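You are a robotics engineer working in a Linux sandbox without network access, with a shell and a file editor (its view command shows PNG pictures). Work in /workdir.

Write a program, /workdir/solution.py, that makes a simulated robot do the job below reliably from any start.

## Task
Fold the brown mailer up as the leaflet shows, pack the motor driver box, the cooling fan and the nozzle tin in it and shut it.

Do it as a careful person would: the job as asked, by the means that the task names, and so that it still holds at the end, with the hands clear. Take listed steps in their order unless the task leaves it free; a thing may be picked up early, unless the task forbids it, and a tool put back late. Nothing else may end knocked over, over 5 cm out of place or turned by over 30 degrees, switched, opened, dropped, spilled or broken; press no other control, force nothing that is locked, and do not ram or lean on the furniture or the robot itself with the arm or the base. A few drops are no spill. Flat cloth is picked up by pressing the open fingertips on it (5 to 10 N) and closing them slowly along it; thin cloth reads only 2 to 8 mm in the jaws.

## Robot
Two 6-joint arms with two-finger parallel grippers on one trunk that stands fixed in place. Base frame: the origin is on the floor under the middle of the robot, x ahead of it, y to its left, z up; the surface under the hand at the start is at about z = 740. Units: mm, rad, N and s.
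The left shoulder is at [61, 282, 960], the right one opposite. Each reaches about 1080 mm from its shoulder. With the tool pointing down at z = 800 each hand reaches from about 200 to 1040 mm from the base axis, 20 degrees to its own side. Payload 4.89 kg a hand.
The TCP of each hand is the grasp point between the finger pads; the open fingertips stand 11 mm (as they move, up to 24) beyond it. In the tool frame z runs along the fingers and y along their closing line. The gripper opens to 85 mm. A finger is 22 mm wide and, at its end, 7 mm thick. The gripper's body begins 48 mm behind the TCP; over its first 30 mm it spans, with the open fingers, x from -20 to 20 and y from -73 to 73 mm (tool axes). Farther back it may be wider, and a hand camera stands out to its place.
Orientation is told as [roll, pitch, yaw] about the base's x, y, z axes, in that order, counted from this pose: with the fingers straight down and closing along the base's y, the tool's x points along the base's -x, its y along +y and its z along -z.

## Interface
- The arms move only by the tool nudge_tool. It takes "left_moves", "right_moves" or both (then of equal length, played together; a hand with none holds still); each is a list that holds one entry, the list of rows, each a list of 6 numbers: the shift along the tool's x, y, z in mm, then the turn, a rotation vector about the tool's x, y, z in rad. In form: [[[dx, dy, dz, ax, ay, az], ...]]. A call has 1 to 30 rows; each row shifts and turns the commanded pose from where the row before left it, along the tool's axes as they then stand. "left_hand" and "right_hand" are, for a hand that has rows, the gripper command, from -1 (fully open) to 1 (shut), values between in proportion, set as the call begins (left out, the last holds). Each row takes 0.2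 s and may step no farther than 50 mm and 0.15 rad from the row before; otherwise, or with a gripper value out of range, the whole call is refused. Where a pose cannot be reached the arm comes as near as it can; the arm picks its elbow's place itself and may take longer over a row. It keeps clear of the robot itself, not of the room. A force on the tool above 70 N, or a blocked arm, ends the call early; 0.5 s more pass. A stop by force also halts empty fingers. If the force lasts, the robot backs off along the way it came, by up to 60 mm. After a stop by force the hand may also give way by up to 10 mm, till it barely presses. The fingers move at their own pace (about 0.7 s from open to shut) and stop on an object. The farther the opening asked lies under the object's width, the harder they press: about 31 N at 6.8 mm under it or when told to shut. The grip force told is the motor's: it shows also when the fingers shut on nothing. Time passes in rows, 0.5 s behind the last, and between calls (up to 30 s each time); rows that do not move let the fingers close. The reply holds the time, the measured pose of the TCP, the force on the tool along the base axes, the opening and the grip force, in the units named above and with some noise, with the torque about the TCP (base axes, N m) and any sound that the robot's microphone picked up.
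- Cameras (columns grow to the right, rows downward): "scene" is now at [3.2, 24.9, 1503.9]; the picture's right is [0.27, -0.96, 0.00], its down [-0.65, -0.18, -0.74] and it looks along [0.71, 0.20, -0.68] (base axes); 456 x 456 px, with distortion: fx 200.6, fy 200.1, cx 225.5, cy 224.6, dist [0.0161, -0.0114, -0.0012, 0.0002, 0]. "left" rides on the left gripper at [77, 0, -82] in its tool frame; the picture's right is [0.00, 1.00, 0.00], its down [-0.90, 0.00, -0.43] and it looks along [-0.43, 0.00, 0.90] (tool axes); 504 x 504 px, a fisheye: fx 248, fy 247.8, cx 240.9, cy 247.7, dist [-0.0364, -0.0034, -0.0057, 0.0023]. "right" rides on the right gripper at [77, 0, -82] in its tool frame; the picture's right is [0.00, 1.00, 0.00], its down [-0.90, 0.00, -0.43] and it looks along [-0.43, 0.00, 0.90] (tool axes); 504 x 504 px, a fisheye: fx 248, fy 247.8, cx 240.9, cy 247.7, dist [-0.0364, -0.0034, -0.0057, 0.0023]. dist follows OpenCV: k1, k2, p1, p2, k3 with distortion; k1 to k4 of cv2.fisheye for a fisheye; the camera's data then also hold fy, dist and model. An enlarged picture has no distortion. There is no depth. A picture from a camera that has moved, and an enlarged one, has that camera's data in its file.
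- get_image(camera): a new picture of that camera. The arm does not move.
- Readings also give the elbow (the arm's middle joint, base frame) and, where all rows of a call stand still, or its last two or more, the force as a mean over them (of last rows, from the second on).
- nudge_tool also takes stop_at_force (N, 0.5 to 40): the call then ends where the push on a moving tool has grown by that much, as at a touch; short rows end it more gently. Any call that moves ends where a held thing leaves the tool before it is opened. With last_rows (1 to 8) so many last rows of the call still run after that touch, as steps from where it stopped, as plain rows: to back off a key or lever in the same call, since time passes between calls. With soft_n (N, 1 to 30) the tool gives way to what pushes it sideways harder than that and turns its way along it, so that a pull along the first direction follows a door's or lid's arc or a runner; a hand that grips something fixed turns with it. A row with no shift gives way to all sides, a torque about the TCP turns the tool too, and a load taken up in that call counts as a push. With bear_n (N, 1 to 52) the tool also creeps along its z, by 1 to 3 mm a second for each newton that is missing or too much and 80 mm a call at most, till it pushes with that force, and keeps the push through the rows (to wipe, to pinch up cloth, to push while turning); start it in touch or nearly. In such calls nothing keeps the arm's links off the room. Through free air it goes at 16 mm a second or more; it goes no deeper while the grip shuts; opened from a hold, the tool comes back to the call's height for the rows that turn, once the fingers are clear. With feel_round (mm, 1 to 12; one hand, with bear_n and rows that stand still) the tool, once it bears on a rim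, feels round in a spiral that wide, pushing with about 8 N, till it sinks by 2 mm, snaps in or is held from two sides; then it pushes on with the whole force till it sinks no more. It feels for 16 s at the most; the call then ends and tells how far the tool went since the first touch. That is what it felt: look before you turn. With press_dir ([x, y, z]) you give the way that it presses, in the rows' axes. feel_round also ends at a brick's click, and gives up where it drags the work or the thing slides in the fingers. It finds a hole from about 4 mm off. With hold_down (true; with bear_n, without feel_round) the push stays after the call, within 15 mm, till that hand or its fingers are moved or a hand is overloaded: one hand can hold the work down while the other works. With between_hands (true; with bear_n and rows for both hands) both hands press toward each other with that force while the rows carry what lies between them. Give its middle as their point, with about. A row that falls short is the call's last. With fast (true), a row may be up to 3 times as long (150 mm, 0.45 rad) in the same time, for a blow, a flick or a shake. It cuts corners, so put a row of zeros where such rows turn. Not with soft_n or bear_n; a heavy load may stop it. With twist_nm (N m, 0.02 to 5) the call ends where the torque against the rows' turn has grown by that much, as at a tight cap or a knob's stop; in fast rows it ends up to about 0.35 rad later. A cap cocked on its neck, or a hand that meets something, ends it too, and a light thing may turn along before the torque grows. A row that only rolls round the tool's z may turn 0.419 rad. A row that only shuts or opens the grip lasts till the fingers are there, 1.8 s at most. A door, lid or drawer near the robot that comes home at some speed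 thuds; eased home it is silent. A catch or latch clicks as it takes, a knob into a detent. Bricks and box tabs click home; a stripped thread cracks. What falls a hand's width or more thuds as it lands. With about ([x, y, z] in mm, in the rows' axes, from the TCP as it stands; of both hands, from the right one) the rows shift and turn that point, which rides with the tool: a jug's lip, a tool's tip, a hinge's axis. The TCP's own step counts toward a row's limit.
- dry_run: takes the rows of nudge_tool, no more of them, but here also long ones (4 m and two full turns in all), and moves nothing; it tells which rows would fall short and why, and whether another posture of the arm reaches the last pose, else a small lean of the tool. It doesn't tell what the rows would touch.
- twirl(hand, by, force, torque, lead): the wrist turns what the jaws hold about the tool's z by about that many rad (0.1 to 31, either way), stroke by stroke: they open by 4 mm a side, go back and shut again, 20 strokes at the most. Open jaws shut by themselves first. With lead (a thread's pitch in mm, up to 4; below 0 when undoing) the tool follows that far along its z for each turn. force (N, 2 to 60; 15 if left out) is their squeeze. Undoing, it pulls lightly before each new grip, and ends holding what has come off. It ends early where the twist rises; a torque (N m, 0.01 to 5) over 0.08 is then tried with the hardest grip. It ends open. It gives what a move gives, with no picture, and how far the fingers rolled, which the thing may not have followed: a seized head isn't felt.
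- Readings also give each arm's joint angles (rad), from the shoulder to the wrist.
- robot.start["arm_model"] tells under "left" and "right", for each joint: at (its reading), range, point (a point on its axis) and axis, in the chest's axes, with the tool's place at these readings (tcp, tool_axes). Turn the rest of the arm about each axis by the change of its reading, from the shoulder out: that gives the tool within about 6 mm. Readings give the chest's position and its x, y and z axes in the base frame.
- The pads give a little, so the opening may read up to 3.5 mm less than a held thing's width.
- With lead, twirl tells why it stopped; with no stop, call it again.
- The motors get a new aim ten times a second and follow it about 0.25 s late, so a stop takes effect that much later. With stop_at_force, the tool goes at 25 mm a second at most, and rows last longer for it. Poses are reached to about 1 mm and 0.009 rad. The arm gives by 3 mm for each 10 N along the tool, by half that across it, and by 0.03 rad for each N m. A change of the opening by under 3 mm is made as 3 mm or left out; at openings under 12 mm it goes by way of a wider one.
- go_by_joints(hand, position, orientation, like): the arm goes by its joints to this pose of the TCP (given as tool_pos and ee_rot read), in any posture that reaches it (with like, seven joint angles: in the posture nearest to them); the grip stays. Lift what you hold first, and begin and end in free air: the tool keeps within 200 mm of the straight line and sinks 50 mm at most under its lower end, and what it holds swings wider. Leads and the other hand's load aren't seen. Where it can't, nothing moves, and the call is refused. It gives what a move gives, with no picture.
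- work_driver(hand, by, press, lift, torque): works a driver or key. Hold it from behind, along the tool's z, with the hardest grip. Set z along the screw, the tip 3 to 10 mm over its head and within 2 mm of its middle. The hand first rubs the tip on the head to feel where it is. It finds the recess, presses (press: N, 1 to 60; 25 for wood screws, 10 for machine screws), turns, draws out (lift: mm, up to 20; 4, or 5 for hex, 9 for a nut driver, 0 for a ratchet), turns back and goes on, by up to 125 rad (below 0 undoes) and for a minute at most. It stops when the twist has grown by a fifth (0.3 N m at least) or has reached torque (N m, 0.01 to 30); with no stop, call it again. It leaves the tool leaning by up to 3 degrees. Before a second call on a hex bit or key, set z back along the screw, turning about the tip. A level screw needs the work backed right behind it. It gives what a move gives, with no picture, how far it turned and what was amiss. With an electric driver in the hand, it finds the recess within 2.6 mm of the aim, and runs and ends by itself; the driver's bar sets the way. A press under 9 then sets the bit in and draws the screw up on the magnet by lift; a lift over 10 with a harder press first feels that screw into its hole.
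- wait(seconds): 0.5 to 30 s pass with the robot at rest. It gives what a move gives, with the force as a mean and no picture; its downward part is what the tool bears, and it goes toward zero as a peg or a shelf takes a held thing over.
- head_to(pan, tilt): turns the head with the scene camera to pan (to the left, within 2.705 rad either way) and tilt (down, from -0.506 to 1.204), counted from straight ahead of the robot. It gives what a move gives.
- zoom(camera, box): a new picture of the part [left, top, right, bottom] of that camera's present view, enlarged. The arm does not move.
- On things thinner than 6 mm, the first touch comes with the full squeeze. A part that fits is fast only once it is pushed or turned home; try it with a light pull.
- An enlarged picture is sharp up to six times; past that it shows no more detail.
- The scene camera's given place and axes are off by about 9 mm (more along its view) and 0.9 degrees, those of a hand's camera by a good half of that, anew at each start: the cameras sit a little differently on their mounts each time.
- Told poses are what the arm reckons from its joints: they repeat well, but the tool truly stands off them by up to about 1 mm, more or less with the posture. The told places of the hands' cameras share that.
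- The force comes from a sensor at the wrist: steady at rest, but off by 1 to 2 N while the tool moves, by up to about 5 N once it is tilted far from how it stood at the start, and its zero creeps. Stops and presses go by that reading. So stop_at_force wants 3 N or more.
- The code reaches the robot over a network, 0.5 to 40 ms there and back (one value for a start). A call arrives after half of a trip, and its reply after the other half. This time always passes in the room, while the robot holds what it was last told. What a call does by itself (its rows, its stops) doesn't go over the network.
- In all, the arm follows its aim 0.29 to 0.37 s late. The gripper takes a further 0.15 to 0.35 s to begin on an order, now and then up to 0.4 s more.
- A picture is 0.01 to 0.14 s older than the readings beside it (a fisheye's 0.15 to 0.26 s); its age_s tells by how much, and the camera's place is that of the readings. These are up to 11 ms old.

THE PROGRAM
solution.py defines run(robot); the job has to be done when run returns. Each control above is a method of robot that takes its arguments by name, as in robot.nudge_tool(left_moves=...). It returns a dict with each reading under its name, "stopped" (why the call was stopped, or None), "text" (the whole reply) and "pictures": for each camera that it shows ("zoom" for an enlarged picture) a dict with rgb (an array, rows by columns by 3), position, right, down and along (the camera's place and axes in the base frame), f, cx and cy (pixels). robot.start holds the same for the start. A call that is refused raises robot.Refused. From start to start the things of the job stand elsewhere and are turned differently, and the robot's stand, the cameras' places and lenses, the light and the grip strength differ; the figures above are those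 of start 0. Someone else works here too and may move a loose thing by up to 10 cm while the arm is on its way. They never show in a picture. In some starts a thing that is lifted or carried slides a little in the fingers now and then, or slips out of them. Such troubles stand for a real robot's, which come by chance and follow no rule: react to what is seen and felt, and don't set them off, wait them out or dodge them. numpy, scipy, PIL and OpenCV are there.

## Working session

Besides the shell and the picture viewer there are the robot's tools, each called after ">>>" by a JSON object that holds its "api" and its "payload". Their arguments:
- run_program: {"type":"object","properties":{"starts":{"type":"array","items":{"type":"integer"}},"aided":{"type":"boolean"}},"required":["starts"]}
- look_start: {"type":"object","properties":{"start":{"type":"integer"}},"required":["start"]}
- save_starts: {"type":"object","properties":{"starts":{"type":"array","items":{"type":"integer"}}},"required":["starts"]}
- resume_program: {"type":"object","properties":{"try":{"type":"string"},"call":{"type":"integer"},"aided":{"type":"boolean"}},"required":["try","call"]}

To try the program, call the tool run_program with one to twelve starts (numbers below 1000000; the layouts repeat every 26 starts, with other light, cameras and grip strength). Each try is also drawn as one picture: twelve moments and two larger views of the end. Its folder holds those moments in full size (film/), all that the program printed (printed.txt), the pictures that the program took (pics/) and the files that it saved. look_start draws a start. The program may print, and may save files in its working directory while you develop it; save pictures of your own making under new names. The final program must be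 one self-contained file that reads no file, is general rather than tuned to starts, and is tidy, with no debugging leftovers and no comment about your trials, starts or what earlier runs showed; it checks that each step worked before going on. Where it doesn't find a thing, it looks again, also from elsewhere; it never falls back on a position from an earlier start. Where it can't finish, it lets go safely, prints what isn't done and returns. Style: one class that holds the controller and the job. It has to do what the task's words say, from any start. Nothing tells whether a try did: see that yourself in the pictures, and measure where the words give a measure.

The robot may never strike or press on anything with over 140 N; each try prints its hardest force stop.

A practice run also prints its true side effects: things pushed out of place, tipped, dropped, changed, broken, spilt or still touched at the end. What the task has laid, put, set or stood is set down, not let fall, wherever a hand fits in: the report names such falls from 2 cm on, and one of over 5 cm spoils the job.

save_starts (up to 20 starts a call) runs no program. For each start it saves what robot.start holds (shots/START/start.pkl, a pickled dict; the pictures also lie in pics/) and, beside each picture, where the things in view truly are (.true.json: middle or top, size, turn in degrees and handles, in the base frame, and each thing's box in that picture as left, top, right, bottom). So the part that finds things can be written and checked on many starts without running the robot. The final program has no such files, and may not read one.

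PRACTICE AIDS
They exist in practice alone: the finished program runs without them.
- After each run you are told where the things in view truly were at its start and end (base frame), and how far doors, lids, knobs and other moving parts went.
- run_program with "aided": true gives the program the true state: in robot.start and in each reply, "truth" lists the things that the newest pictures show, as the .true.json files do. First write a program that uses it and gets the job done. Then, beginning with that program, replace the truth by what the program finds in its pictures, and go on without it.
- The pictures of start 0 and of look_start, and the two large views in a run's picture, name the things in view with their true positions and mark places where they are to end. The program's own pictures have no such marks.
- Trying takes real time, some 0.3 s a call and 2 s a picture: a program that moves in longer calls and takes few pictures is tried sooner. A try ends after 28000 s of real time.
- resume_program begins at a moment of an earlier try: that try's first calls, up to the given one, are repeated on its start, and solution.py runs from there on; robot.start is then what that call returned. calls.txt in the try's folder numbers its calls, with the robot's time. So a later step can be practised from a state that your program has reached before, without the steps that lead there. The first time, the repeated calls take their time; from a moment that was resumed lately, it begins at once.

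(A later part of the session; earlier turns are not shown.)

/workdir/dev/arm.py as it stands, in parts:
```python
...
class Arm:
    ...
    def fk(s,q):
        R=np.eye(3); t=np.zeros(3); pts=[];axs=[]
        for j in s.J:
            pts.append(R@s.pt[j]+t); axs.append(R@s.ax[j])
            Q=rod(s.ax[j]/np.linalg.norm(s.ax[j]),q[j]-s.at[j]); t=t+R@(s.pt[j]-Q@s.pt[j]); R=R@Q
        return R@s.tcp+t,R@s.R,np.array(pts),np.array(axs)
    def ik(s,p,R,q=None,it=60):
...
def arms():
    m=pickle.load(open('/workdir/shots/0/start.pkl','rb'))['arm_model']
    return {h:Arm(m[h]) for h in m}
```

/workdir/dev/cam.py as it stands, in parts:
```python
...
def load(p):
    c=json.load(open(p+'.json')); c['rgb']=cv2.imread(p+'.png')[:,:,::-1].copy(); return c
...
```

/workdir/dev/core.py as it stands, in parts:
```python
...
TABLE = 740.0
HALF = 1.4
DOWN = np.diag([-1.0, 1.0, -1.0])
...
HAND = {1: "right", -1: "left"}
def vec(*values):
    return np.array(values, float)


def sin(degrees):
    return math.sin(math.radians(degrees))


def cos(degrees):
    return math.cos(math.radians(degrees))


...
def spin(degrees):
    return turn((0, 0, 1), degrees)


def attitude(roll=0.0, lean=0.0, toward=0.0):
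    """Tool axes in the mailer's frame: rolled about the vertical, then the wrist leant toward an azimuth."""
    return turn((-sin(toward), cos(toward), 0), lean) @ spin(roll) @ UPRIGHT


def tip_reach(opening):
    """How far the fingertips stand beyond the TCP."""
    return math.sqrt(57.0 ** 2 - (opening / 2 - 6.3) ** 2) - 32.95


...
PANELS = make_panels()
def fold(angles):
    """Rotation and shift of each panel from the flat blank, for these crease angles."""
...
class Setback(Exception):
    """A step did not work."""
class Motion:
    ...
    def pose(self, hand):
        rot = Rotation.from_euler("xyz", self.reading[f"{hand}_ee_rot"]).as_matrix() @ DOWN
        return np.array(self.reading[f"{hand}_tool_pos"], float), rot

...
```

```bash
cd /workdir && cat dev/core.py dev/dbg.py dev/fold.py dev/e7.py dev/mk.sh
```

```text
import math

import cv2
import numpy as np
from scipy.spatial.transform import Rotation

TABLE = 740.0
HALF = 1.4
DOWN = np.diag([-1.0, 1.0, -1.0])
UPRIGHT = np.array([[0.0, -1, 0], [-1, 0, 0], [0, 0, -1]])
HAND = {1: "right", -1: "left"}


def vec(*values):
    return np.array(values, float)


def sin(degrees):
    return math.sin(math.radians(degrees))


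def cos(degrees):
    return math.cos(math.radians(degrees))


def turn(axis, degrees):
    axis = np.asarray(axis, float)
    return Rotation.from_rotvec(axis / np.linalg.norm(axis) * math.radians(degrees)).as_matrix()


def spin(degrees):
    return turn((0, 0, 1), degrees)


def attitude(roll=0.0, lean=0.0, toward=0.0):
    """Tool axes in the mailer's frame: rolled about the vertical, then the wrist leant toward an azimuth."""
    return turn((-sin(toward), cos(toward), 0), lean) @ spin(roll) @ UPRIGHT


def tip_reach(opening):
    """How far the fingertips stand beyond the TCP."""
    return math.sqrt(57.0 ** 2 - (opening / 2 - 6.3) ** 2) - 32.95


def mirrored(points):
    return [(-u, v) for u, v in reversed(points)]


def symmetric(half):
    return list(half) + mirrored(half)


def make_panels():
    """name: (parent, point on the crease, crease axis, outline), all on the flat blank."""
    notch = [(11 * sin(a), -125.5 + 11 * cos(a)) for a in (15, 45, 70, 90)]
    corner = [(54 + 18 * cos(a), 279 + 18 * sin(a)) for a in (0, 22, 45, 68, 90)]
    panels = {
        "base": (None, (0, 0), (1, 0, 0), symmetric([(88.3, -56.5), (88.3, 56.5)])),
        "front": ("base", (0, -56.5), (-1, 0, 0), symmetric(notch + [(85, -125.5), (85, -56.5)])),
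        "back": ("base", (0, 56.5), (1, 0, 0), symmetric([(85, 56.5), (85, 125.7)])),
        "lid": ("back", (0, 125.7), (1, 0, 0), symmetric([(77.2, 125.7), (77.2, 235.1)])),
        "tuck": ("lid", (0, 235.1), (1, 0, 0), symmetric([(72, 235.1)] + corner)),
    }
    ear = [(85, 59.3), (134, 59.3), (137.3, 62.5), (137.3, 108), (113, 122), (85, 123.5)]
    wing = [(77.2, 128.5), (87, 130), (100, 136), (115, 148), (127, 161), (137, 175), (137, 208), (77.2, 228)]
    right = {
        "front_ear": ("front", 85, [(u, -v) for u, v in reversed(ear)]),
        "back_ear": ("back", 85, ear),
        "wing": ("lid", 77.2, wing),
        "outer": ("base", 88.3, [(88.3, -58), (157.4, -58), (157.4, 58), (88.3, 58)]),
        "top": ("outer", 157.4, [(157.4, -54), (164.1, -54), (164.1, 54), (157.4, 54)]),
        "inner": ("top", 164.1, [(164.1, -54), (230.5, -50.5), (230.5, 50.5), (164.1, 54)]),
    }
    for side, hand in HAND.items():
        for name, (parent, u, outline) in right.items():
            parent = f"{hand}_{parent}" if parent in right else parent
            outline = outline if side > 0 else mirrored(outline)
            panels[f"{hand}_{name}"] = (parent, (side * u, 0), (0, -side, 0), outline)
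    return panels


PANELS = make_panels()


def fold(angles):
    """Rotation and shift of each panel from the flat blank, for these crease angles."""
    placed = {}
    for name, (parent, point, axis, _) in PANELS.items():
        if parent is None:
            placed[name] = (np.eye(3), np.zeros(3))
            continue
        rot, shift = placed[parent]
        pivot, bend = vec(*point, HALF), turn(axis, angles.get(name, 0.0))
        placed[name] = (rot @ bend, shift + rot @ (pivot - bend @ pivot))
    return placed


class Setback(Exception):
    """A step did not work."""


class Motion:
    def __init__(self, robot):
        self.robot = robot
        self.reading = robot.start
        self.aim = {hand: self.pose(hand) for hand in HAND.values()}
        self.opening = {hand: max(0.0, min(85.0, robot.start[f"{hand}_gripper_width"])) for hand in HAND.values()}
        self.origin, self.yaw = vec(0, 0, TABLE), 0.0

    def pose(self, hand):
        rot = Rotation.from_euler("xyz", self.reading[f"{hand}_ee_rot"]).as_matrix() @ DOWN
        return np.array(self.reading[f"{hand}_tool_pos"], float), rot

    def rows(self, hand, path, step):
        """Rows that lead the commanded pose along the path, and the pose after each of them."""
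        pos, rot = self.aim[hand]
        rows, poses = [], []
        for goal, goal_rot, *pace in path:
            twist = Rotation.from_matrix(rot.T @ goal_rot).as_rotvec()
            stride = pace[0] if pace and pace[0] else step
            count = max(1, math.ceil(max(np.linalg.norm(goal - pos) / stride, np.linalg.norm(twist) / 0.148)))
            shift, part = (goal - pos) / count, Rotation.from_rotvec(twist / count).as_matrix()
            for _ in range(count):
                rows.append([float(x) for x in (*(rot.T @ shift), *(twist / count))])
                pos, rot = pos + shift, rot @ part
                poses.append((pos, rot))
        return rows, poses

    def move(self, paths, step=45.0, openings=None, **options):
        """Leads one hand or both along paths of base-frame poses."""
        plans = {hand: self.rows(hand, path, step) for hand, path in paths.items()}
        total = max(len(rows) for rows, _ in plans.values())
        for rows, poses in plans.values():
            poses += [poses[-1]] * (total - len(rows))
            rows += [[0.0] * 6] * (total - len(rows))
        for first in range(0, total, 30):
            call = dict(options)
            for hand, (rows, _) in plans.items():
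                call[f"{hand}_moves"] = [rows[first:first + 30]]
                if first == 0 and (openings or {}).get(hand) is not None:
                    self.opening[hand] = openings[hand]
                    call[f"{hand}_hand"] = 1 - 2 * openings[hand] / 85
            self.reading = self.robot.nudge_tool(**call)
            if self.reading["stopped"]:
                for hand in plans:
                    self.aim[hand] = self.pose(hand)
                raise Setback(self.reading["stopped"])
            for hand, (_, poses) in plans.items():
                self.aim[hand] = poses[min(first + 30, total) - 1]

    def place(self, side, point, att, opening, pace=None):
        """Base-frame pose with the fingertips' middle at a point of the mailer's frame, mirrored for the left."""
        flip = np.diag([float(side), 1, 1])
        rot = spin(self.yaw) @ flip @ att @ np.diag([1.0, side, 1])
        return self.origin + spin(self.yaw) @ flip @ vec(*point) - rot[:, 2] * tip_reach(opening), rot, pace

    def path(self, side, points, opening=None):
        opening = self.opening[HAND[side]] if opening is None else opening
        return [self.place(side, point, att, opening, *pace) for point, att, *pace in points]

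    def go(self, side, points, opening=None, step=45.0, **options):
        hand = HAND[side]
        self.move({hand: self.path(side, points, opening)}, step, {hand: opening}, **options)

    def tip(self, side):
        """Measured middle of the fingertips in the mailer's frame, mirrored for the left."""
        hand = HAND[side]
        pos, rot = self.pose(hand)
        tip = pos + rot[:, 2] * tip_reach(max(0.0, self.reading[f"{hand}_gripper_width"]))
        return vec(side, 1, 1) * (spin(self.yaw).T @ (tip - self.origin))

    def force(self, side):
        return vec(side, 1, 1) * (spin(self.yaw).T @ np.array(self.reading[f"{HAND[side]}_wrist_force"]))

    def bear_down(self, side, newtons, rows=5):
        hand = HAND[side]
        rot = self.aim[hand][1]
        down = [float(x) for x in rot.T @ vec(0, 0, -1)]
        self.move({hand: [self.aim[hand]] * rows}, bear_n=newtons, hold_down=True, press_dir=down)
        self.aim[hand] = (self.pose(hand)[0] - vec(0, 0, 0.3 * newtons), rot)

    def still(self, side, rows=1, opening=None):
        hand = HAND[side]
        self.move({hand: [self.aim[hand]] * rows}, openings={hand: opening})

np.set_printoptions(precision=1, suppress=True, linewidth=220)
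TN={'front wall':'front','back wall':'back','lid':'lid','tuck flap':'tuck'}
for _h in ('left','right'):
    for _a,_b in (('front ear','front_ear'),('back ear','back_ear'),('lid wing','wing'),('outer wall','outer'),('wall top','top'),('inner wall','inner')): TN[f'{_h} {_a}']=f'{_h}_{_b}'
class Spy:
    """wraps the robot: counts calls, keeps the newest truth"""
    def __init__(s,robot): s.r=robot; s.start=robot.start; s.Refused=robot.Refused; s.n=0; s.T={}; s.note(robot.start)
    def note(s,r):
        if r.get('truth') is not None:
            s.fresh={t['name'].replace('brown mailer ',''):t for t in r['truth']}; s.T.update(s.fresh)
        for l in r.get('text','').split('\n'):
            if any(w in l for w in ('sound','heard','click','thud','short of','fell short')): print('  >>',s.n,l[:200])
        return r
    def __getattr__(s,k):
        def f(**a):
            s.n+=1; return s.note(getattr(s.r,k)(**a))
        return f
class Dbg:
    def true_angles(s): return {TN[n]:t['now'] for n,t in s.robot.fresh.items() if n in TN}
    def true_pose(s):
        from scipy.optimize import least_squares
        T=s.robot.T; F=s.robot.fresh; m=T['brown mailer']
        P={'front wall':(0,-56.5),'back wall':(0,56.5),'left outer wall':(-88.3,0),'right outer wall':(88.3,0)}
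        pairs=[((0,0),m['centre'][:2])]+[(P[n],F[n]['pivot'][:2]) for n in P if n in F]
        for h,sd in (('left',-1),('right',1)):
            n=h+' inner wall'
            if n in F and abs(F[n]['centre'][2]-741.4)<1.5 and abs(F[n]['now'])<3: pairs+=[((sd*198.1,0),F[n]['centre'][:2]),((sd*224.4,0),F[n]['handles'][0][:2]),((sd*164.1,0),F[n]['pivot'][:2])]
        def res(x): return np.r_[np.concatenate([x[:2]+spin(x[2])[:2,:2]@vec(*a)-b for a,b in pairs]),x[2]-m['yaw']]
        return least_squares(res,vec(*m['centre'][:2],m['yaw'])).x
    def use_truth(s):
        x=s.true_pose(); s.origin=vec(x[0],x[1],TABLE); s.yaw=x[2]
    def log(s,tag,side=None):
        out=f"{tag} #{s.robot.n} t{s.reading['time_s']:.0f}"
        if side: out+=f" tip{s.tip(side)} F{s.force(side)} w{s.reading[HAND[side]+'_gripper_width']:.0f}"
        if hasattr(s.robot,'fresh'):
            x=s.true_pose(); d=(spin(s.yaw).T@(vec(x[0],x[1],TABLE)-s.origin))[:2]
            ab=lambda n:''.join(w[0] for w in n.split('_')) if '_' in n else n
            out+=f" off{np.r_[d,x[2]-s.yaw]} "+('tilt%d '%s.robot.T['brown mailer']['tilt'] if s.robot.T['brown mailer']['tilt'] else '')+' '.join(f'{ab(n)}={a:.0f}' for n,a in sorted(s.true_angles().items()) if abs(a)>1.5)
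        print(out)
    def snap(s,c=(0,20,60),half=200):
        if not hasattr(s,'_cam'): s._cam=s.robot.start.get('pictures',{}).get('scene') or s.robot.get_image(camera='scene')['pictures']['scene']
        cam=s._cam; q=s.origin+spin(s.yaw)@vec(*c)-cam['position']; z=q@cam['along']
        x=cam['cx']+cam['f']*(q@cam['right'])/z; y=cam['cy']+cam['f']*(q@cam['down'])/z; h=cam['f']*half/z
        s.robot.zoom(camera='scene',box=[int(x-h),int(y-h),int(x+h),int(y+h)])


class Folding(Motion):
    def hold(self, side, point, att, opening, newtons=30):
        u, v = point
        self.go(side, [((u, v, 70), att), ((u, v, 14), att, 30), ((u, v, 3), att, 6)], opening)
        self.bear_down(side, newtons)

    def touch_edge(self, side, edge, inward, att, preload):
        """Sets the shut fingertips on the table beside an edge and pushes on it. Returns the tip's commanded place."""
        edge, inward = vec(*edge, 0), vec(*inward, 0)
        start = edge - inward * 13
        self.go(side, [(start + (0, 0, 45), att), (start + (0, 0, 8), att, 25), (start - (0, 0, 3), att, 6)], 0)
        self.log('table', side)
        floor = vec(0, 0, max(self.tip(side)[2], -2.0) - 0.8)
        rest = self.force(side)
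        self.go(side, [(start + floor, att), (edge - inward * (6.5 - preload) + floor, att)], step=4)
        self.log('edge', side)
        return edge - inward * (6.5 - preload) + floor

    def peel(self, side, edge, inward, length, att, preload, angle):
        """Raises a flap that lies flat by the friction of a finger on its edge."""
        start = self.touch_edge(side, edge, inward, att, preload)
        inward, radius = vec(*inward, 0), length - preload
        arc = [(start + inward * (radius * (1 - cos(a)) - HALF * sin(a)) + (0, 0, radius * sin(a) + HALF * (1 - cos(a))), att)
               for a in np.linspace(0, angle, int(angle / 5) + 1)[1:]]
        self.go(side, arc)
        self.log('peeled', side)

    def raise_back(self):
        self.hold(-1, (0, -35), attitude(0, 15, -90), 85)
        self.log('held', -1)
        att = attitude(0, 0, -90)
        self.go(1, [((170, 150, 150), att)], 0)
        self.peel(1, (137, 191), (-1, 0), 60, att, 2.5, 50)
        stick = attitude(-90, 60, 0)
        self.go(1, [((165, 185, 55), att), ((165, 180, 50), stick), ((160, 180, 9), stick)])
        self.log('wing rest', 1)
        self.go(1, [((125, 180, 9), stick), ((112, 178, 30), stick), ((105, 170, 55), stick)], step=10)
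        self.log('under wing', 1)
        self.snap()
        self.go(1, [((68, 140, 38), stick)], step=10)
        self.log('under lid', 1)

        def behind(a, r, att):
            gap = 10 if a < 100 else 8
            return (65, 56.5 + r * cos(a) + gap * sin(a), HALF + r * sin(a) - gap * cos(a)), att
        self.go(1, [behind(45, 85, attitude(-90, 62, 5)), behind(60, 70, attitude(-90, 62, 15)), behind(75, 55, attitude(-90, 60, 22))], step=10)
        self.log('75', 1)
        self.snap()
        self.go(1, [behind(90, 52, attitude(-90, 55, 25)), behind(105, 52, attitude(-90, 50, 28)), behind(120, 52, attitude(-90, 45, 30))], step=10)
        self.log('120', 1)
        self.snap()
        self.go(1, [behind(135, 52, attitude(-90, 40, 35)), behind(145, 52, attitude(-90, 35, 35))], step=10)
        self.log('145', 1)
        self.go(1, [behind(155, 52, attitude(-90, 35, 35))], step=10)
        self.log('155', 1)
        self.snap()
        self.go(1, [behind(120, 52, attitude(-90, 45, 30)), behind(90, 52, attitude(-90, 55, 25)), behind(70, 52, attitude(-90, 55, 25)), ((170, 100, 50), attitude(-90, 55, 25))], step=20)
        self.log('released', 1)
        self.snap()
class Job(Folding,Dbg): pass
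def run(robot):
    j=Job(Spy(robot)); j.use_truth()
    try:
        att=attitude()
        j.move({'left':j.path(-1,[((0,0,100),att)]),'right':[(vec(600,-350,1000),DOWN)]})
        j.hold(-1,(0,0),att,85,12)
        j.origin=vec(705,0,TABLE); j.yaw=-90
        j.go(-1,[((0,0,-1),att)],step=15); j.log('dragged',-1)
        j.go(-1,[((0,0,40),att)]); j.use_truth()
        j.raise_back()
    except Setback as e:
        print('SETBACK',str(e)[:200]); j.log('end'); j.snap()
#!/bin/bash
cd /workdir; cat dev/core.py dev/dbg.py $(ls dev/vis.py 2>/dev/null) dev/fold.py dev/$1.py > solution.py; python3 -c "import ast;ast.parse(open('solution.py').read())"; date
```

```bash
cd /workdir && ls start0/pics pics shots/5 runs/018_start5 runs/018_start5/* | head -80; cat runs/018_start5/calls.txt | cut -c1-150; cat dev/cam.py dev/arm.py dev/mont.py dev/last.sh
```

```text
runs/018_start5/calls.txt
runs/018_start5/film.png
runs/018_start5/printed.txt
runs/018_start5/solution.py

pics:

runs/018_start5:
calls.txt
film
film.png
pics
printed.txt
solution.py

runs/018_start5/film:
00_0s.png
01_6s.png
02_6s.png
03_12s.png
04_17s.png
05_22s.png
06_22s.png
07_29s.png
08_35s.png
09_41s.png
10_41s.png
11_41s.png

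runs/018_start5/pics:
000_left.json
000_left.png
000_right.json
000_right.png
000_scene.json
000_scene.png
019_zoom.json
019_zoom.png
022_zoom.json
022_zoom.png
025_zoom.json
025_zoom.png
028_zoom.json
028_zoom.png
031_zoom.json
031_zoom.png

shots/5:
pics
start.pkl

start0/pics:
000_left.json
000_left.png
000_right.json
000_right.png
000_scene.json
000_scene.png
1 2.4 s nudge_tool
2 4.1 s nudge_tool
3 5.8 s nudge_tool
4 7.3 s nudge_tool
5 8.2 s nudge_tool
6 10.2 s nudge_tool
7 11.9 s nudge_tool
8 15.1 s nudge_tool
9 17.2 s nudge_tool
10 18.9 s nudge_tool
11 22.5 s nudge_tool
12 26.4 s nudge_tool
13 29.1 s nudge_tool
14 29.2 s zoom
15 31.1 s nudge_tool
16 33.4 s nudge_tool
17 33.4 s zoom
18 35.4 s nudge_tool
19 35.4 s zoom
20 36.7 s nudge_tool
21 37.6 s nudge_tool
22 37.7 s zoom
23 40.6 s nudge_tool
24 40.6 s zoom
import numpy as np, cv2, json
def load(p):
    c=json.load(open(p+'.json')); c['rgb']=cv2.imread(p+'.png')[:,:,::-1].copy(); return c
def project(c,P):
    M=np.array([c['right'],c['down'],c['along']],float)
    q=(P-np.array(c['position']))@M.T
    x,y,z=q[...,0],q[...,1],q[...,2]
    fy=c.get('fy',c['f'])
    if c.get('model')=='fisheye':
        r=np.hypot(x,y)+1e-9; t=np.arctan2(r,z); k=c['dist']
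        td=t*(1+k[0]*t**2+k[1]*t**4+k[2]*t**6+k[3]*t**8)
        a,b=x/r*td,y/r*td
    else:
        a,b=x/z,y/z
        if 'dist' in c:
            k1,k2,p1,p2,k3=c['dist']; r2=a*a+b*b; f=1+k1*r2+k2*r2**2+k3*r2**3
            a,b=a*f+2*p1*a*b+p2*(r2+2*a*a), b*f+p1*(r2+2*b*b)+2*p2*a*b
    return np.stack([c['f']*a+c['cx'],fy*b+c['cy']],-1)
def rect(c,o,yaw,ur,vr,z,res):
    u=np.arange(ur[0],ur[1],res); v=np.arange(vr[1],vr[0],-res)
    U,Vv=np.meshgrid(u,v); a=np.radians(yaw)
    P=np.stack([o[0]+U*np.cos(a)-Vv*np.sin(a),o[1]+U*np.sin(a)+Vv*np.cos(a),U*0+z],-1)
    m=project(c,P).astype(np.float32)
    return cv2.remap(c['rgb'],m[...,0],m[...,1],cv2.INTER_CUBIC)
import numpy as np
from scipy.spatial.transform import Rotation as Rot
import pickle
def rod(a,t):
    K=np.array([[0,-a[2],a[1]],[a[2],0,-a[0]],[-a[1],a[0],0]]); return np.eye(3)+np.sin(t)*K+(1-np.cos(t))*K@K
class Arm:
    def __init__(s,m,chest=(0,0,960)):
        s.at=np.array(m['at']); s.rng=np.array(m['range']); s.pt=np.array(m['point'])+chest; s.ax=np.array(m['axis'])
        s.tcp=np.array(m['tcp'])+chest; s.R=np.array(m['tool_axes']).T; s.J=[0,1,3,4,5,6]
    def fk(s,q):
        R=np.eye(3); t=np.zeros(3); pts=[];axs=[]
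        for j in s.J:
            pts.append(R@s.pt[j]+t); axs.append(R@s.ax[j])
            Q=rod(s.ax[j]/np.linalg.norm(s.ax[j]),q[j]-s.at[j]); t=t+R@(s.pt[j]-Q@s.pt[j]); R=R@Q
        return R@s.tcp+t,R@s.R,np.array(pts),np.array(axs)
    def ik(s,p,R,q=None,it=60):
        q=(s.at if q is None else q).copy()
        for i in range(it):
            a,A,pts,axs=s.fk(q)
            e=np.r_[p-a,200*Rot.from_matrix(R@A.T).as_rotvec()]
            if np.linalg.norm(e)<0.3: return q,True
            J=np.vstack([np.cross(axs,a-pts).T,200*axs.T])
            d=np.linalg.solve(J.T@J+100*np.eye(6),J.T@e); d*=min(1,0.25/np.abs(d).max())
            q[s.J]+=d; q=np.clip(q,s.rng[:,0],s.rng[:,1])
        return q,False
def arms():
    m=pickle.load(open('/workdir/shots/0/start.pkl','rb'))['arm_model']
    return {h:Arm(m[h]) for h in m}
import sys,cv2,numpy as np
# usage: mont.py out cols size files...
out,cols,size=sys.argv[1],int(sys.argv[2]),int(sys.argv[3])
ims=[]
for f in sys.argv[4:]:
    im=cv2.imread(f); h,w=im.shape[:2]; k=size/max(h,w)
    im=cv2.resize(im,None,fx=k,fy=k,interpolation=cv2.INTER_CUBIC if k>1 else cv2.INTER_AREA)
    cv2.putText(im,f.split('/')[-1][:-4],(3,14),0,0.45,(0,255,0),1)
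    ims.append(im)
H=max(i.shape[0] for i in ims); W=max(i.shape[1] for i in ims)
ims=[cv2.copyMakeBorder(i,0,H-i.shape[0],0,W-i.shape[1],0) for i in ims]
while len(ims)%cols: ims.append(ims[0]*0)
cv2.imwrite(out,np.vstack([np.hstack(ims[i:i+cols]) for i in range(0,len(ims),cols)]))
#!/bin/bash
# montage of the zoom pictures of the newest run: last.sh cols size
cd /workdir; R=$(ls -d runs/* | tail -1); python3 dev/mont.py /tmp/a.png ${1:-3} ${2:-400} $R/pics/*zoom.png; echo $R
```

View /workdir/start0/pics/000_scene.png

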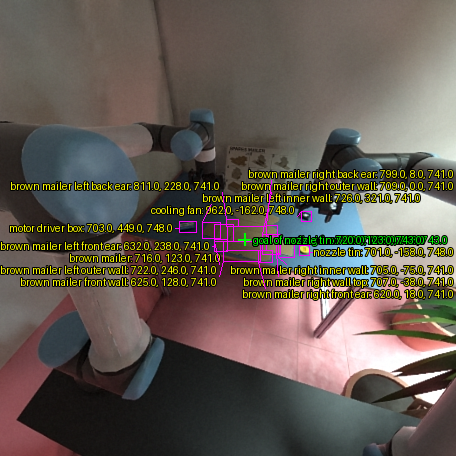

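```bash
cd /workdir && ls runs/00[245]*/pics; cat runs/018_start5/printed.txt; python3 -c "
import json
t=json.load(open('shots/5/pics/000_scene.true.json'))
for x in (t if isinstance(t,list) else t['things']): print(x)
" | cut -c1-420
```

```text
runs/002_start1/pics:
000_left.json
000_left.png
000_right.json
000_right.png
000_scene.json
000_scene.png

runs/004_start1/pics:
000_left.json
000_left.png
000_right.json
000_right.png
000_scene.json
000_scene.png
001_zoom.json
001_zoom.png
002_zoom.json
002_zoom.png

runs/005_start5/pics:
000_left.json
000_left.png
000_right.json
000_right.png
000_scene.json
000_scene.png
002_left.json
002_left.png
004_left.json
004_left.png
005_zoom.json
005_zoom.png
006_zoom.json
006_zoom.png
007_zoom.json
007_zoom.png
008_scene.json
008_scene.png
009_zoom.json
009_zoom.png
010_zoom.json
010_zoom.png
011_zoom.json
011_zoom.png
012_zoom.json
012_zoom.png
dragged #4 t7 tip[1.7 2.4 2.5] F[3.9 3.3 9.8] w86 off[-12.7   9.    3.3] 
held #7 t12 tip[  0.2 -35.3   5. ] F[ 4.9 -7.4 29.8] w86 off[-0.1 -0.1 -0. ] 
table #9 t17 tip[150.8 191.7   0.2] F[-0.3  0.1  4.5] w0 off[-0.1 -0.1 -0.1] 
edge #10 t19 tip[142.8 191.7  -0. ] F[2.8 2.2 1.6] w0 off[-0.   0.1  0.1] 
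peeled #11 t22 tip[121.1 191.7  44. ] F[-0.3 -0.9 -0.5] w0 off[-0.2  0.9  0.5] rw=8
wing rest #12 t26 tip[160.3 180.3   9.5] F[-0.9  0.4  2.7] w0 off[-0.2  0.9  0.5] rw=8
under wing #13 t29 tip[104.3 170.1  54.7] F[-0.1  0.3  1.1] w0 off[-3.2  0.9  2.5] rw=8
under lid #15 t31 tip[ 67.3 140.4  37.7] F[-0.4  1.   1.5] w0 off[-3.2  0.9  2.5] rw=8
75 #16 t33 tip[64.4 80.5 51.7] F[0.5 1.1 1.4] w0 off[-3.2  0.9  2.4] rw=8
120 #18 t35 tip[64.4 37.6 50.1] F[0.4 1.2 1.2] w0 off[-3.2  0.8  2.3] rw=8
145 #20 t37 tip[64.9 18.7 37.7] F[-0.6  0.1  1.2] w0 off[-3.1  1.1  2.2] rw=8
155 #21 t38 tip[64.5 12.8 30.3] F[0.6 0.2 0.9] w0 off[-3.   1.1  2.3] 
released #23 t41 tip[169.4 100.3  49.9] F[0.7 0.9 1.4] w0 off[-3.   1.1  2.3] rw=8
{'name': 'brown mailer', 'centre': [739.0, 32.0, 741.0], 'size': [176.0, 113.0, 3.0], 'yaw': -87.0, 'tilt': 0, 'foot_top_z': [740.0, 743.0], 'box': [225, 206, 265, 226]}
{'name': 'motor driver box', 'centre': [756.0, 411.0, 748.0], 'size': [82.0, 50.0, 17.0], 'yaw': 102.0, 'tilt': 0, 'foot_top_z': [740.0, 757.0], 'box': [156, 199, 176, 209]}
{'name': 'brown mailer inside', 'top': [743.0, 32.0, 743.0], 'size': [132.0, 86.0], 'yaw': -87.0}
{'name': 'cooling fan', 'centre': [908.0, -200.0, 748.0], 'size': [50.0, 50.0, 16.0], 'yaw': -96.0, 'tilt': 0, 'foot_top_z': [740.0, 756.0], 'box': [290, 190, 301, 200]}
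{'name': 'nozzle tin', 'centre': [820.0, -271.0, 748.0], 'size': [45.0, 45.0, 16.0], 'yaw': 49.0, 'tilt': 0, 'foot_top_z': [740.0, 756.0], 'box': [307, 204, 318, 213]}
{'name': 'brown mailer left inner wall', 'centre': [730.0, 230.0, 741.0], 'handles': [[729.0, 256.0, 741.0]], 'moves': 'turns', 'axis': [1.0, 0.04, 0.0], 'pivot': [732.0, 196.0, 741.0], 'now': 0.0, 'shut_open': [90.0, 0.0], 'box': [193, 204, 211, 222]}
{'name': 'brown mailer left wall top', 'centre': [732.0, 193.0, 741.0], 'moves': 'turns', 'axis': [1.0, 0.04, 0.0], 'pivot': [732.0, 189.0, 741.0], 'now': 0.0, 'shut_open': [90.0, 0.0], 'box': [208, 205, 213, 222]}
{'name': 'brown mailer left outer wall', 'centre': [733.0, 155.0, 741.0], 'moves': 'turns', 'axis': [1.0, 0.04, 0.0], 'pivot': [735.0, 120.0, 741.0], 'now': -0.0, 'shut_open': [90.0, 0.0], 'box': [209, 204, 227, 224]}
{'name': 'brown mailer right inner wall', 'centre': [748.0, -166.0, 741.0], 'handles': [[749.0, -192.0, 741.0]], 'moves': 'turns', 'axis': [-1.0, -0.04, 0.0], 'pivot': [746.0, -132.0, 741.0], 'now': 0.0, 'shut_open': [90.0, 0.0], 'box': [281, 209, 298, 227]}
{'name': 'brown mailer left front ear', 'centre': [644.0, 138.0, 741.0], 'handles': [[647.0, 157.0, 741.0]], 'moves': 'turns', 'axis': [1.0, 0.04, 0.0], 'pivot': [643.0, 113.0, 741.0], 'now': -0.0, 'shut_open': [90.0, 0.0], 'box': [212, 223, 226, 235]}
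{'name': 'brown mailer right wall top', 'centre': [746.0, -129.0, 741.0], 'moves': 'turns', 'axis': [-1.0, -0.04, 0.0], 'pivot': [746.0, -125.0, 741.0], 'now': 0.0, 'shut_open': [90.0, 0.0], 'box': [280, 209, 282, 227]}
{'name': 'brown mailer right front ear', 'centre': [654.0, -82.0, 741.0], 'handles': [[659.0, -101.0, 741.0]], 'moves': 'turns', 'axis': [-1.0, -0.04, 0.0], 'pivot': [651.0, -57.0, 741.0], 'now': -0.0, 'shut_open': [90.0, 0.0], 'box': [264, 226, 277, 238]}
{'name': 'brown mailer left back ear', 'centre': [824.0, 146.0, 741.0], 'handles': [[819.0, 165.0, 741.0]], 'moves': 'turns', 'axis': [1.0, 0.04, 0.0], 'pivot': [827.0, 121.0, 741.0], 'now': 0.0, 'shut_open': [90.0, 0.0], 'box': [217, 196, 229, 205]}
{'name': 'brown mailer right outer wall', 'centre': [744.0, -91.0, 741.0], 'moves': 'turns', 'axis': [-1.0, -0.04, 0.0], 'pivot': [743.0, -56.0, 741.0], 'now': -0.0, 'shut_open': [90.0, 0.0], 'box': [264, 208, 281, 228]}
{'name': 'brown mailer front wall', 'centre': [648.0, 28.0, 741.0], 'moves': 'turns', 'axis': [-0.04, 1.0, 0.0], 'pivot': [683.0, 29.0, 741.0], 'now': -0.0, 'shut_open': [90.0, 0.0], 'box': [224, 223, 264, 238]}
{'name': 'brown mailer left lid wing', 'centre': [914.0, 143.0, 741.0], 'handles': [[924.0, 169.0, 741.0]], 'moves': 'turns', 'axis': [1.0, 0.04, 0.0], 'pivot': [914.0, 117.0, 741.0], 'now': 0.0, 'shut_open': [90.0, 0.0], 'box': [220, 183, 232, 196]}
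```

View /workdir/runs/018_start5/film.png

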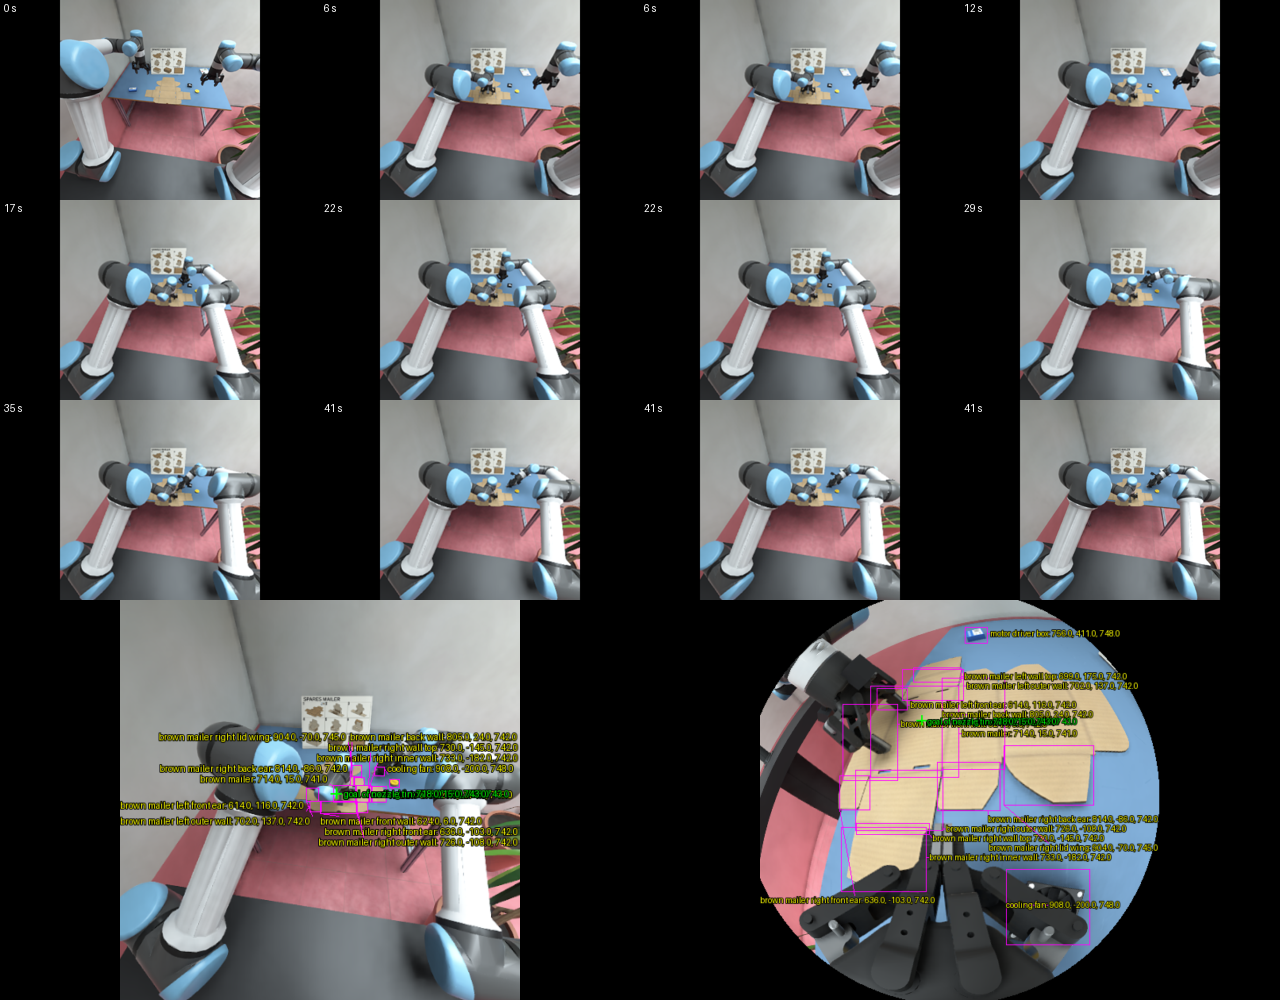

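```bash
cd /workdir && python3 dev/mont.py /tmp/a.png 2 700 runs/004_start1/pics/001_zoom.png runs/004_start1/pics/002_zoom.png; python3 -c "
import json,glob
for s in range(26):
    T={}
    for f in glob.glob(f'shots/{s}/pics/*.true.json'):
        t=json.load(open(f))
        for x in (t if isinstance(t,list) else t['things']): T[x['name']]=x
    print(s,' | '.join(f\"{n[:6]} {T[n]['centre'][0]:.0f},{T[n]['centre'][1]:.0f},{T[n]['yaw']:.0f}\" for n in T if 'yaw' in T[n] and 'centre' in T[n]))
"
```

```text
0 brown  716,123,-93 | motor  703,449,118 | coolin 962,-162,163 | nozzle 701,-158,-175
1 brown  769,45,-61 | motor  794,341,162 | coolin 801,-265,129 | nozzle 719,-225,-152
2 brown  812,-27,9 | motor  702,326,101 | coolin 738,-316,-34 | nozzle 649,-181,-92
3 brown  714,204,-44 | motor  699,542,-56 | coolin 660,-30,-170 | nozzle 636,-168,129
4 brown  706,23,-100 | motor  717,391,156 | coolin 757,-275,152 | nozzle 921,-249,77
5 brown  739,32,-87 | motor  756,411,102 | coolin 908,-200,-96 | nozzle 820,-271,49
6 brown  735,-69,-79 | motor  799,282,-26 | coolin 895,-328,71 | nozzle 665,-276,-151
7 brown  744,43,-93 | motor  900,248,70 | coolin 982,-141,85 | nozzle 754,-243,-169
8 brown  762,-5,-56 | motor  789,281,-28 | coolin 743,-359,-15 | nozzle 703,-251,138
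9 brown  775,57,-126 | motor  671,286,-148 | coolin 682,-228,-171 | nozzle 803,-251,165
10 brown  749,73,-71 | motor  788,350,97 | coolin 833,-198,-43 | nozzle 688,-224,6
11 brown  772,6,-122 | motor  759,258,-71 | coolin 976,-271,-127 | nozzle 790,-313,112
12 brown  754,-52,-104 | motor  905,215,-139 | coolin 868,-295,-101 | nozzle 631,-209,-23
13 brown  582,508,-56 | motor  333,689,-7 | coolin 798,209,-82 | nozzle 639,251,-65
14 brown  724,23,-99 | motor  842,328,-51 | coolin 792,-296,149 | nozzle 840,-210,164
15 brown  759,183,-60 | motor  756,425,94 | coolin 877,-85,88 | nozzle 832,-195,-116
16 brown  818,-38,20 | motor  736,377,-46 | coolin 806,-303,-136 | nozzle 712,-386,-64
17 brown  743,5,-71 | motor  710,353,71 | coolin 829,-298,100 | nozzle 749,-373,-106
18 brown  741,125,-113 | motor  648,336,-55 | coolin 840,-122,-26 | nozzle 648,-306,-156
19 brown  748,-1,-113 | motor  669,342,139 | coolin 796,-321,80 | nozzle 681,-328,-176
20 brown  758,145,-61 | motor  722,431,144 | coolin 692,-230,-38 | nozzle 806,-238,-160
21 brown  762,-48,-108 | motor  699,229,61 | coolin 792,-354,-111 | nozzle 682,-405,-69
22 brown  708,-41,-89 | motor  861,219,-173 | coolin 755,-345,143 | nozzle 947,-241,-53
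23 brown  743,206,-119 | motor  726,446,-39 | coolin 903,-176,127 | nozzle 653,-95,-95
24 brown  747,87,-124 | motor  731,436,-145 | coolin 878,-277,133 | nozzle 783,-207,156
25 brown  762,261,-118 | motor  703,499,104 | coolin 790,-263,74 | nozzle 684,-69,-167
```

View /tmp/a.png

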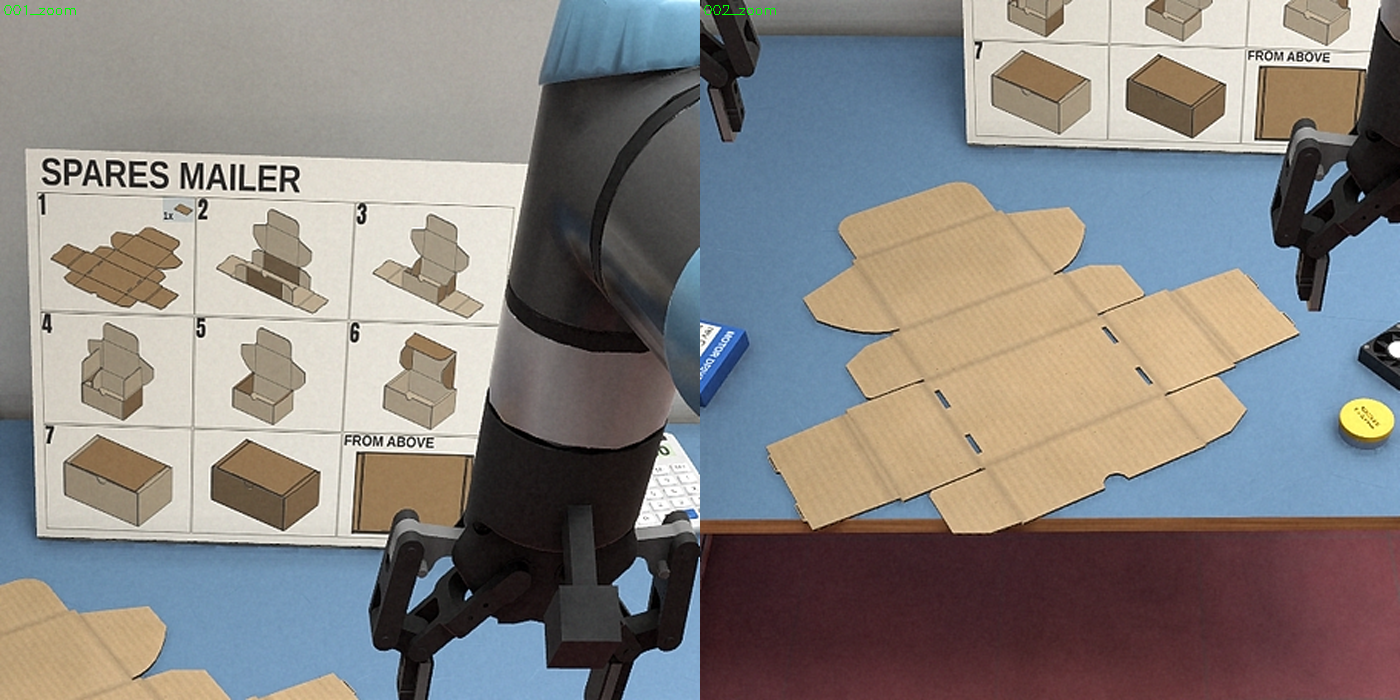

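```bash
cd /workdir
python3 - <<'EOF'
import re
s=open('/workdir/dev/core.py').read()
i=s.index('    def rows(self'); 
new='''    def rows(self, hand, path, step, pivot):
        """Rows that lead the commanded pose along the path, with the pivot on straight lines, and the pose after each."""
        pos, rot = self.aim[hand]
        rows, poses = [], []
        for goal, goal_rot, *pace in path:
            twist = Rotation.from_matrix(rot.T @ goal_rot).as_rotvec()
            begin, end = pos + rot @ pivot, goal + goal_rot @ pivot
            stride = pace[0] if pace and pace[0] else step
            way = np.linalg.norm(end - begin)
            swing = np.linalg.norm(np.cross(twist, pivot))
            count = max(1, math.ceil(max(way / stride, (way + swing) / 49.5, np.linalg.norm(twist) / 0.148)))
            part = Rotation.from_rotvec(twist / count).as_matrix()
            for k in range(1, count + 1):
                ahead = begin + (end - begin) * k / count - rot @ part @ pivot
                rows.append([float(x) for x in (*(rot.T @ (ahead - pos)), *(twist / count))])
                pos, rot = ahead, rot @ part
                poses.append((pos, rot))
        return rows, poses

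    def move(self, paths, step=45.0, openings=None, pivot=(0, 0, 0), **options):
        """Leads one hand or both along paths of base-frame poses."""
        plans = {hand: self.rows(hand, path, step, vec(*pivot)) for hand, path in paths.items()}
        total = max(len(rows) for rows, _ in plans.values())
        for rows, poses in plans.values():
            poses += [poses[-1]] * (total - len(rows))
            rows += [[0.0] * 6] * (total - len(rows))
        for first in range(0, total, 30):
            call = dict(options)
            for hand, (rows, _) in plans.items():
                call[f"{hand}_moves"] = [rows[first:first + 30]]
                if first == 0 and (openings or {}).get(hand) is not None:
                    self.opening[hand] = openings[hand]
                    call[f"{hand}_hand"] = 1 - 2 * openings[hand] / 85
            self.reading = self.robot.nudge_tool(**call)
            if self.reading["stopped"]:
                for hand in plans:
                    self.aim[hand] = self.pose(hand)
                raise Setback(self.reading["stopped"])
            for hand, (_, poses) in plans.items():
                self.aim[hand] = poses[min(first + 30, total) - 1]

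    @staticmethod
    def fingertip(side, opening, finger):
        """Tool-frame place of the fingertips' middle (finger 0) or of one pad's tip (finger 1 or -1)."""
        return vec(0, -side * finger * opening / 2, tip_reach(opening))

    def path(self, side, points, opening=None, finger=0):
        """Base-frame poses for fingertip places and attitudes in the mailer's frame, mirrored for the left hand."""
        tip = self.fingertip(side, self.opening[HAND[side]] if opening is None else opening, finger)
        frame = spin(self.yaw) @ np.diag([float(side), 1, 1])
        poses = []
        for point, att, *pace in points:
            rot = frame @ att @ np.diag([1.0, side, 1])
            poses.append((self.origin + frame @ vec(*point) - rot @ tip, rot, *pace))
        return poses

    def go(self, side, points, opening=None, step=45.0, finger=0, **options):
        hand = HAND[side]
        pivot = self.fingertip(side, self.opening[hand] if opening is None else opening, finger)
        self.move({hand: self.path(side, points, opening, finger)}, step, {hand: opening}, pivot, **options)

    def tip(self, side, finger=0):
        """Measured place of the fingertips in the mailer's frame, mirrored for the left."""
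        hand = HAND[side]
        pos, rot = self.pose(hand)
        tip = pos + rot @ self.fingertip(side, max(0.0, self.reading[f"{hand}_gripper_width"]), finger)
        return vec(side, 1, 1) * (spin(self.yaw).T @ (tip - self.origin))

    def force(self, side):
        return vec(side, 1, 1) * (spin(self.yaw).T @ np.array(self.reading[f"{HAND[side]}_wrist_force"]))

    def bear(self, side, way, newtons, points=(), rows=0, finger=0, **options):
        """Pushes with a force in a direction of the mailer's frame, first at rest and then along the points."""
        hand = HAND[side]
        way = spin(self.yaw) @ (vec(side, 1, 1) * way)
        path = [self.aim[hand]] * rows + self.path(side, points, None, finger)
        press = [float(x) for x in self.aim[hand][1].T @ way]
        self.move({hand: path}, bear_n=newtons, press_dir=press, **options)
        pos, rot = self.aim[hand]
        self.aim[hand] = (pos + way * (way @ (self.pose(hand)[0] - pos) + GIVE * newtons), rot)

    def still(self, side, rows=1, opening=None):
        hand = HAND[side]
        self.move({hand: [self.aim[hand]] * rows}, openings={hand: opening})
'''
s=s[:i]+new
s=s.replace('HALF = 1.4\n','HALF = 1.4\nGIVE = 0.3\n')
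open('/workdir/dev/core.py','w').write(s)
EOF
cat > dev/geo.py <<'EOF'
"""offline checks: hand point cloud vs panels, Fake robot with IK"""
import sys; sys.path.insert(0,'/workdir/dev')
exec(open('/workdir/dev/core.py').read())
from arm import arms
from functools import lru_cache
np.set_printoptions(precision=1,suppress=True,linewidth=200)
def box(x,y,z,h=3.):
    g=[np.linspace(a,b,max(2,int(abs(b-a)/h)+2)) for a,b in (x,y,z)]
    P=np.stack(np.meshgrid(*g,indexing='ij'),-1); m=np.zeros(P.shape[:3],bool)
    m[[0,-1]]=1; m[:,[0,-1]]=1; m[:,:,[0,-1]]=1; return P[m]
def link(a,b,r,hx):
    a,b=vec(*a),vec(*b); L=np.linalg.norm(b-a); d=(b-a)/L; P=box((-hx,hx),(-r,r),(-r*.7,L+r*.7),4)
    return np.c_[P[:,0],a+np.outer(P[:,2],d)+np.outer(P[:,1],(d[1],-d[0]))]
def cyl(r,z0,z1): return np.array([(r*cos(a),r*sin(a),z) for a in range(0,360,10) for z in np.arange(z0,z1,6)])
@lru_cache(None)
def cloud(w):
    """tool frame, origin TCP"""
    t=tip_reach(w); h=w/2; q=0.8*(1-w/85); P={}
    pad=box((-11,11),(h,h+6.5),(t-37.5,t),2); ex=np.abs(pad[:,0])-6; ez=pad[:,2]-(t-5); k=(ex>0)&(ez>0)&(np.hypot(ex,ez)>5.3); pad=pad[~k]
    kn=(30.6+31.5*np.cos(q)+6.1*np.sin(q),-138.4+54.9+31.5*np.sin(q)-6.1*np.cos(q))
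    half={'pad':pad,'backing':box((-7.5,7.5),(h+6.5,h+13),(t-42,t-7)),'follower':link((h+8,t-44),(h+25,t-51),5,13.5),
          'knuckle':np.r_[link((h+25,t-51),kn,6,10),link((30.6,-83.5),kn,7,10)],'link':link((13.2,-77.5),(h+7.5,t-44.5),5,19.5)}
    for n,p in half.items(): P[n]=np.r_[p,p*(1,-1,1)]
    P['body']=np.r_[box((-19.5,19.5),(-37,37),(-90,-62),4),cyl(37.5,-170,-85),cyl(42,-290,-170)]
    P['box']=box((-55,-30),(-20,20),(-132,-92),5); P['camera']=np.r_[box((63,102),(-20,20),(-121,-80),5),box((30,70),(-8,8),(-125,-105),5)]
    return P
def polydist(Q,O):
    O=np.array(O,float); d=np.full(len(Q),1e9); ins=np.zeros(len(Q),bool)
    for a,b in zip(O,np.roll(O,-1,0)):
        e=b-a; L=e@e
        if L<1e-9: continue
        t=np.clip((Q-a)@e/L,0,1); d=np.minimum(d,np.linalg.norm(Q-a-np.outer(t,e),axis=1))
        if e[1]: ins^=((a[1]>Q[:,1])!=(b[1]>Q[:,1]))&(Q[:,0]<a[0]+(Q[:,1]-a[1])*e[0]/e[1])
    return np.where(ins,0,d)
def hand_pts(side,point,att,w,finger=0):
    m=Motion.__new__(Motion); m.origin=vec(0,0,0); m.yaw=0
    p,R=m.path(side,[(point,att)],w,finger)[0][:2]
    return {n:p+P@R.T for n,P in cloud(w).items()}
ab=lambda n:''.join(w[0] for w in n.split('_')) if '_' in n else n
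def clear(side,point,att,w,angles,finger=0,lim=8,other=None,skip=('base',)):
    H=hand_pts(side,point,att,w,finger); F=fold(angles); out=[]
    for n,(R,t) in F.items():
        if n in skip: continue
        res=[]
        for k,P in H.items():
            Q=(P-t)@R; dz=np.abs(Q[:,2]-HALF)-HALF; m=dz<lim
            if m.any():
                d=np.hypot(polydist(Q[m,:2],PANELS[n][3]),np.maximum(dz[m],0)).min()
                if d<lim: res.append(f'{k}{d:.0f}')
        if res: out.append(f'{ab(n)}:'+','.join(res))
    res=[f'{k}{P[:,2].min():.0f}' for k,P in H.items() if P[:,2].min()<lim]
    if res: out.append('TABLE:'+','.join(res))
    if other is not None:
        from scipy.spatial import cKDTree
        T=cKDTree(np.concatenate(list(hand_pts(*other).values())))
        d,k=min((T.query(P)[0].min(),k) for k,P in H.items()); out.append(f'other:{k}{d:.0f}')
    return ' '.join(out)
class Fake:
    class Refused(Exception): pass
    def __init__(s,verbose=True):
        import pickle
        s.A=arms(); s.start=pickle.load(open('/workdir/shots/0/start.pkl','rb')); s.r={k:v for k,v in s.start.items() if k!='pictures'}; s.r['stopped']=None; s.r['text']=''
        s.q={h:np.array(s.start[h+'_joint angles']) for h in s.A}; s.n=0; s.verbose=verbose
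        s.P={h:(np.array(s.start[h+'_tool_pos']),Rotation.from_euler('xyz',s.start[h+'_ee_rot']).as_matrix()@DOWN) for h in s.A}
    def nudge_tool(s,**a):
        s.n+=1
        for h in s.A:
            if h+'_moves' not in a: continue
            rows=a[h+'_moves'][0]; p,R=s.P[h]; jump=0; bad=0; low=1e9; w2=9
            for r in rows:
                assert np.linalg.norm(r[:3])<=50 and np.linalg.norm(r[3:])<=0.15
                p=p+R@vec(*r[:3]); R=R@Rotation.from_rotvec(r[3:]).as_matrix()
                q,ok=s.A[h].ik(p,R,s.q[h]); jump=max(jump,np.abs(q-s.q[h]).max()); bad+=not ok; s.q[h]=q
                low=min(low,s.A[h].fk(q)[2][3:,2].min()-TABLE); w2=min(w2,abs(np.sin(q[5])))
            s.P[h]=(p,R)
            if h+'_hand' in a: s.r[h+'_gripper_width']=(1-a[h+'_hand'])*42.5
            s.r[h+'_tool_pos']=list(p); s.r[h+'_ee_rot']=list(Rotation.from_matrix(R@DOWN).as_euler('xyz'))
            if bad or jump>0.3 or low<80 or w2<0.3 or abs(q[6])>2.9: print(f'  !! call {s.n} {h} bad{bad} jump{jump:.2f} low{low:.0f} sinw2 {w2:.2f} q',np.degrees(q).round())
        s.r['time_s']+=len(rows)*0.2+0.5
        return dict(s.r)
    def __getattr__(s,k): return lambda **a: dict(s.r)
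EOF
cat > /tmp/t1.py <<'EOF'
exec(open('/workdir/dev/geo.py').read())
for w in (0,30,56,85):
    print(w,[ (l,round(min(P[:,2].min() for P in hand_pts(1,(0,0,0),attitude(0,l,0),w,1).values()))) for l in (30,45,55,60,65,70,75)])
print({h:np.degrees(a.rng).round().tolist() for h,a in arms().items()})
EOF
python3 /tmp/t1.py
```

```text
0 [(30, -3), (45, -5), (55, -7), (60, -12), (65, -21), (70, -30), (75, -39)]
30 [(30, -3), (45, -5), (55, -7), (60, -8), (65, -9), (70, -17), (75, -26)]
56 [(30, -3), (45, -5), (55, -7), (60, -8), (65, -9), (70, -13), (75, -17)]
85 [(30, -3), (45, -5), (55, -7), (60, -8), (65, -9), (70, -13), (75, -18)]
{'left': [[-170.0, 170.0], [-95.0, 112.0], [0.0, 0.0], [2.0, 164.0], [-66.0, 273.0], [-170.0, 170.0], [-175.0, 175.0]], 'right': [[-170.0, 170.0], [-95.0, 112.0], [0.0, 0.0], [2.0, 164.0], [-66.0, 273.0], [-170.0, 170.0], [-175.0, 175.0]]}
```

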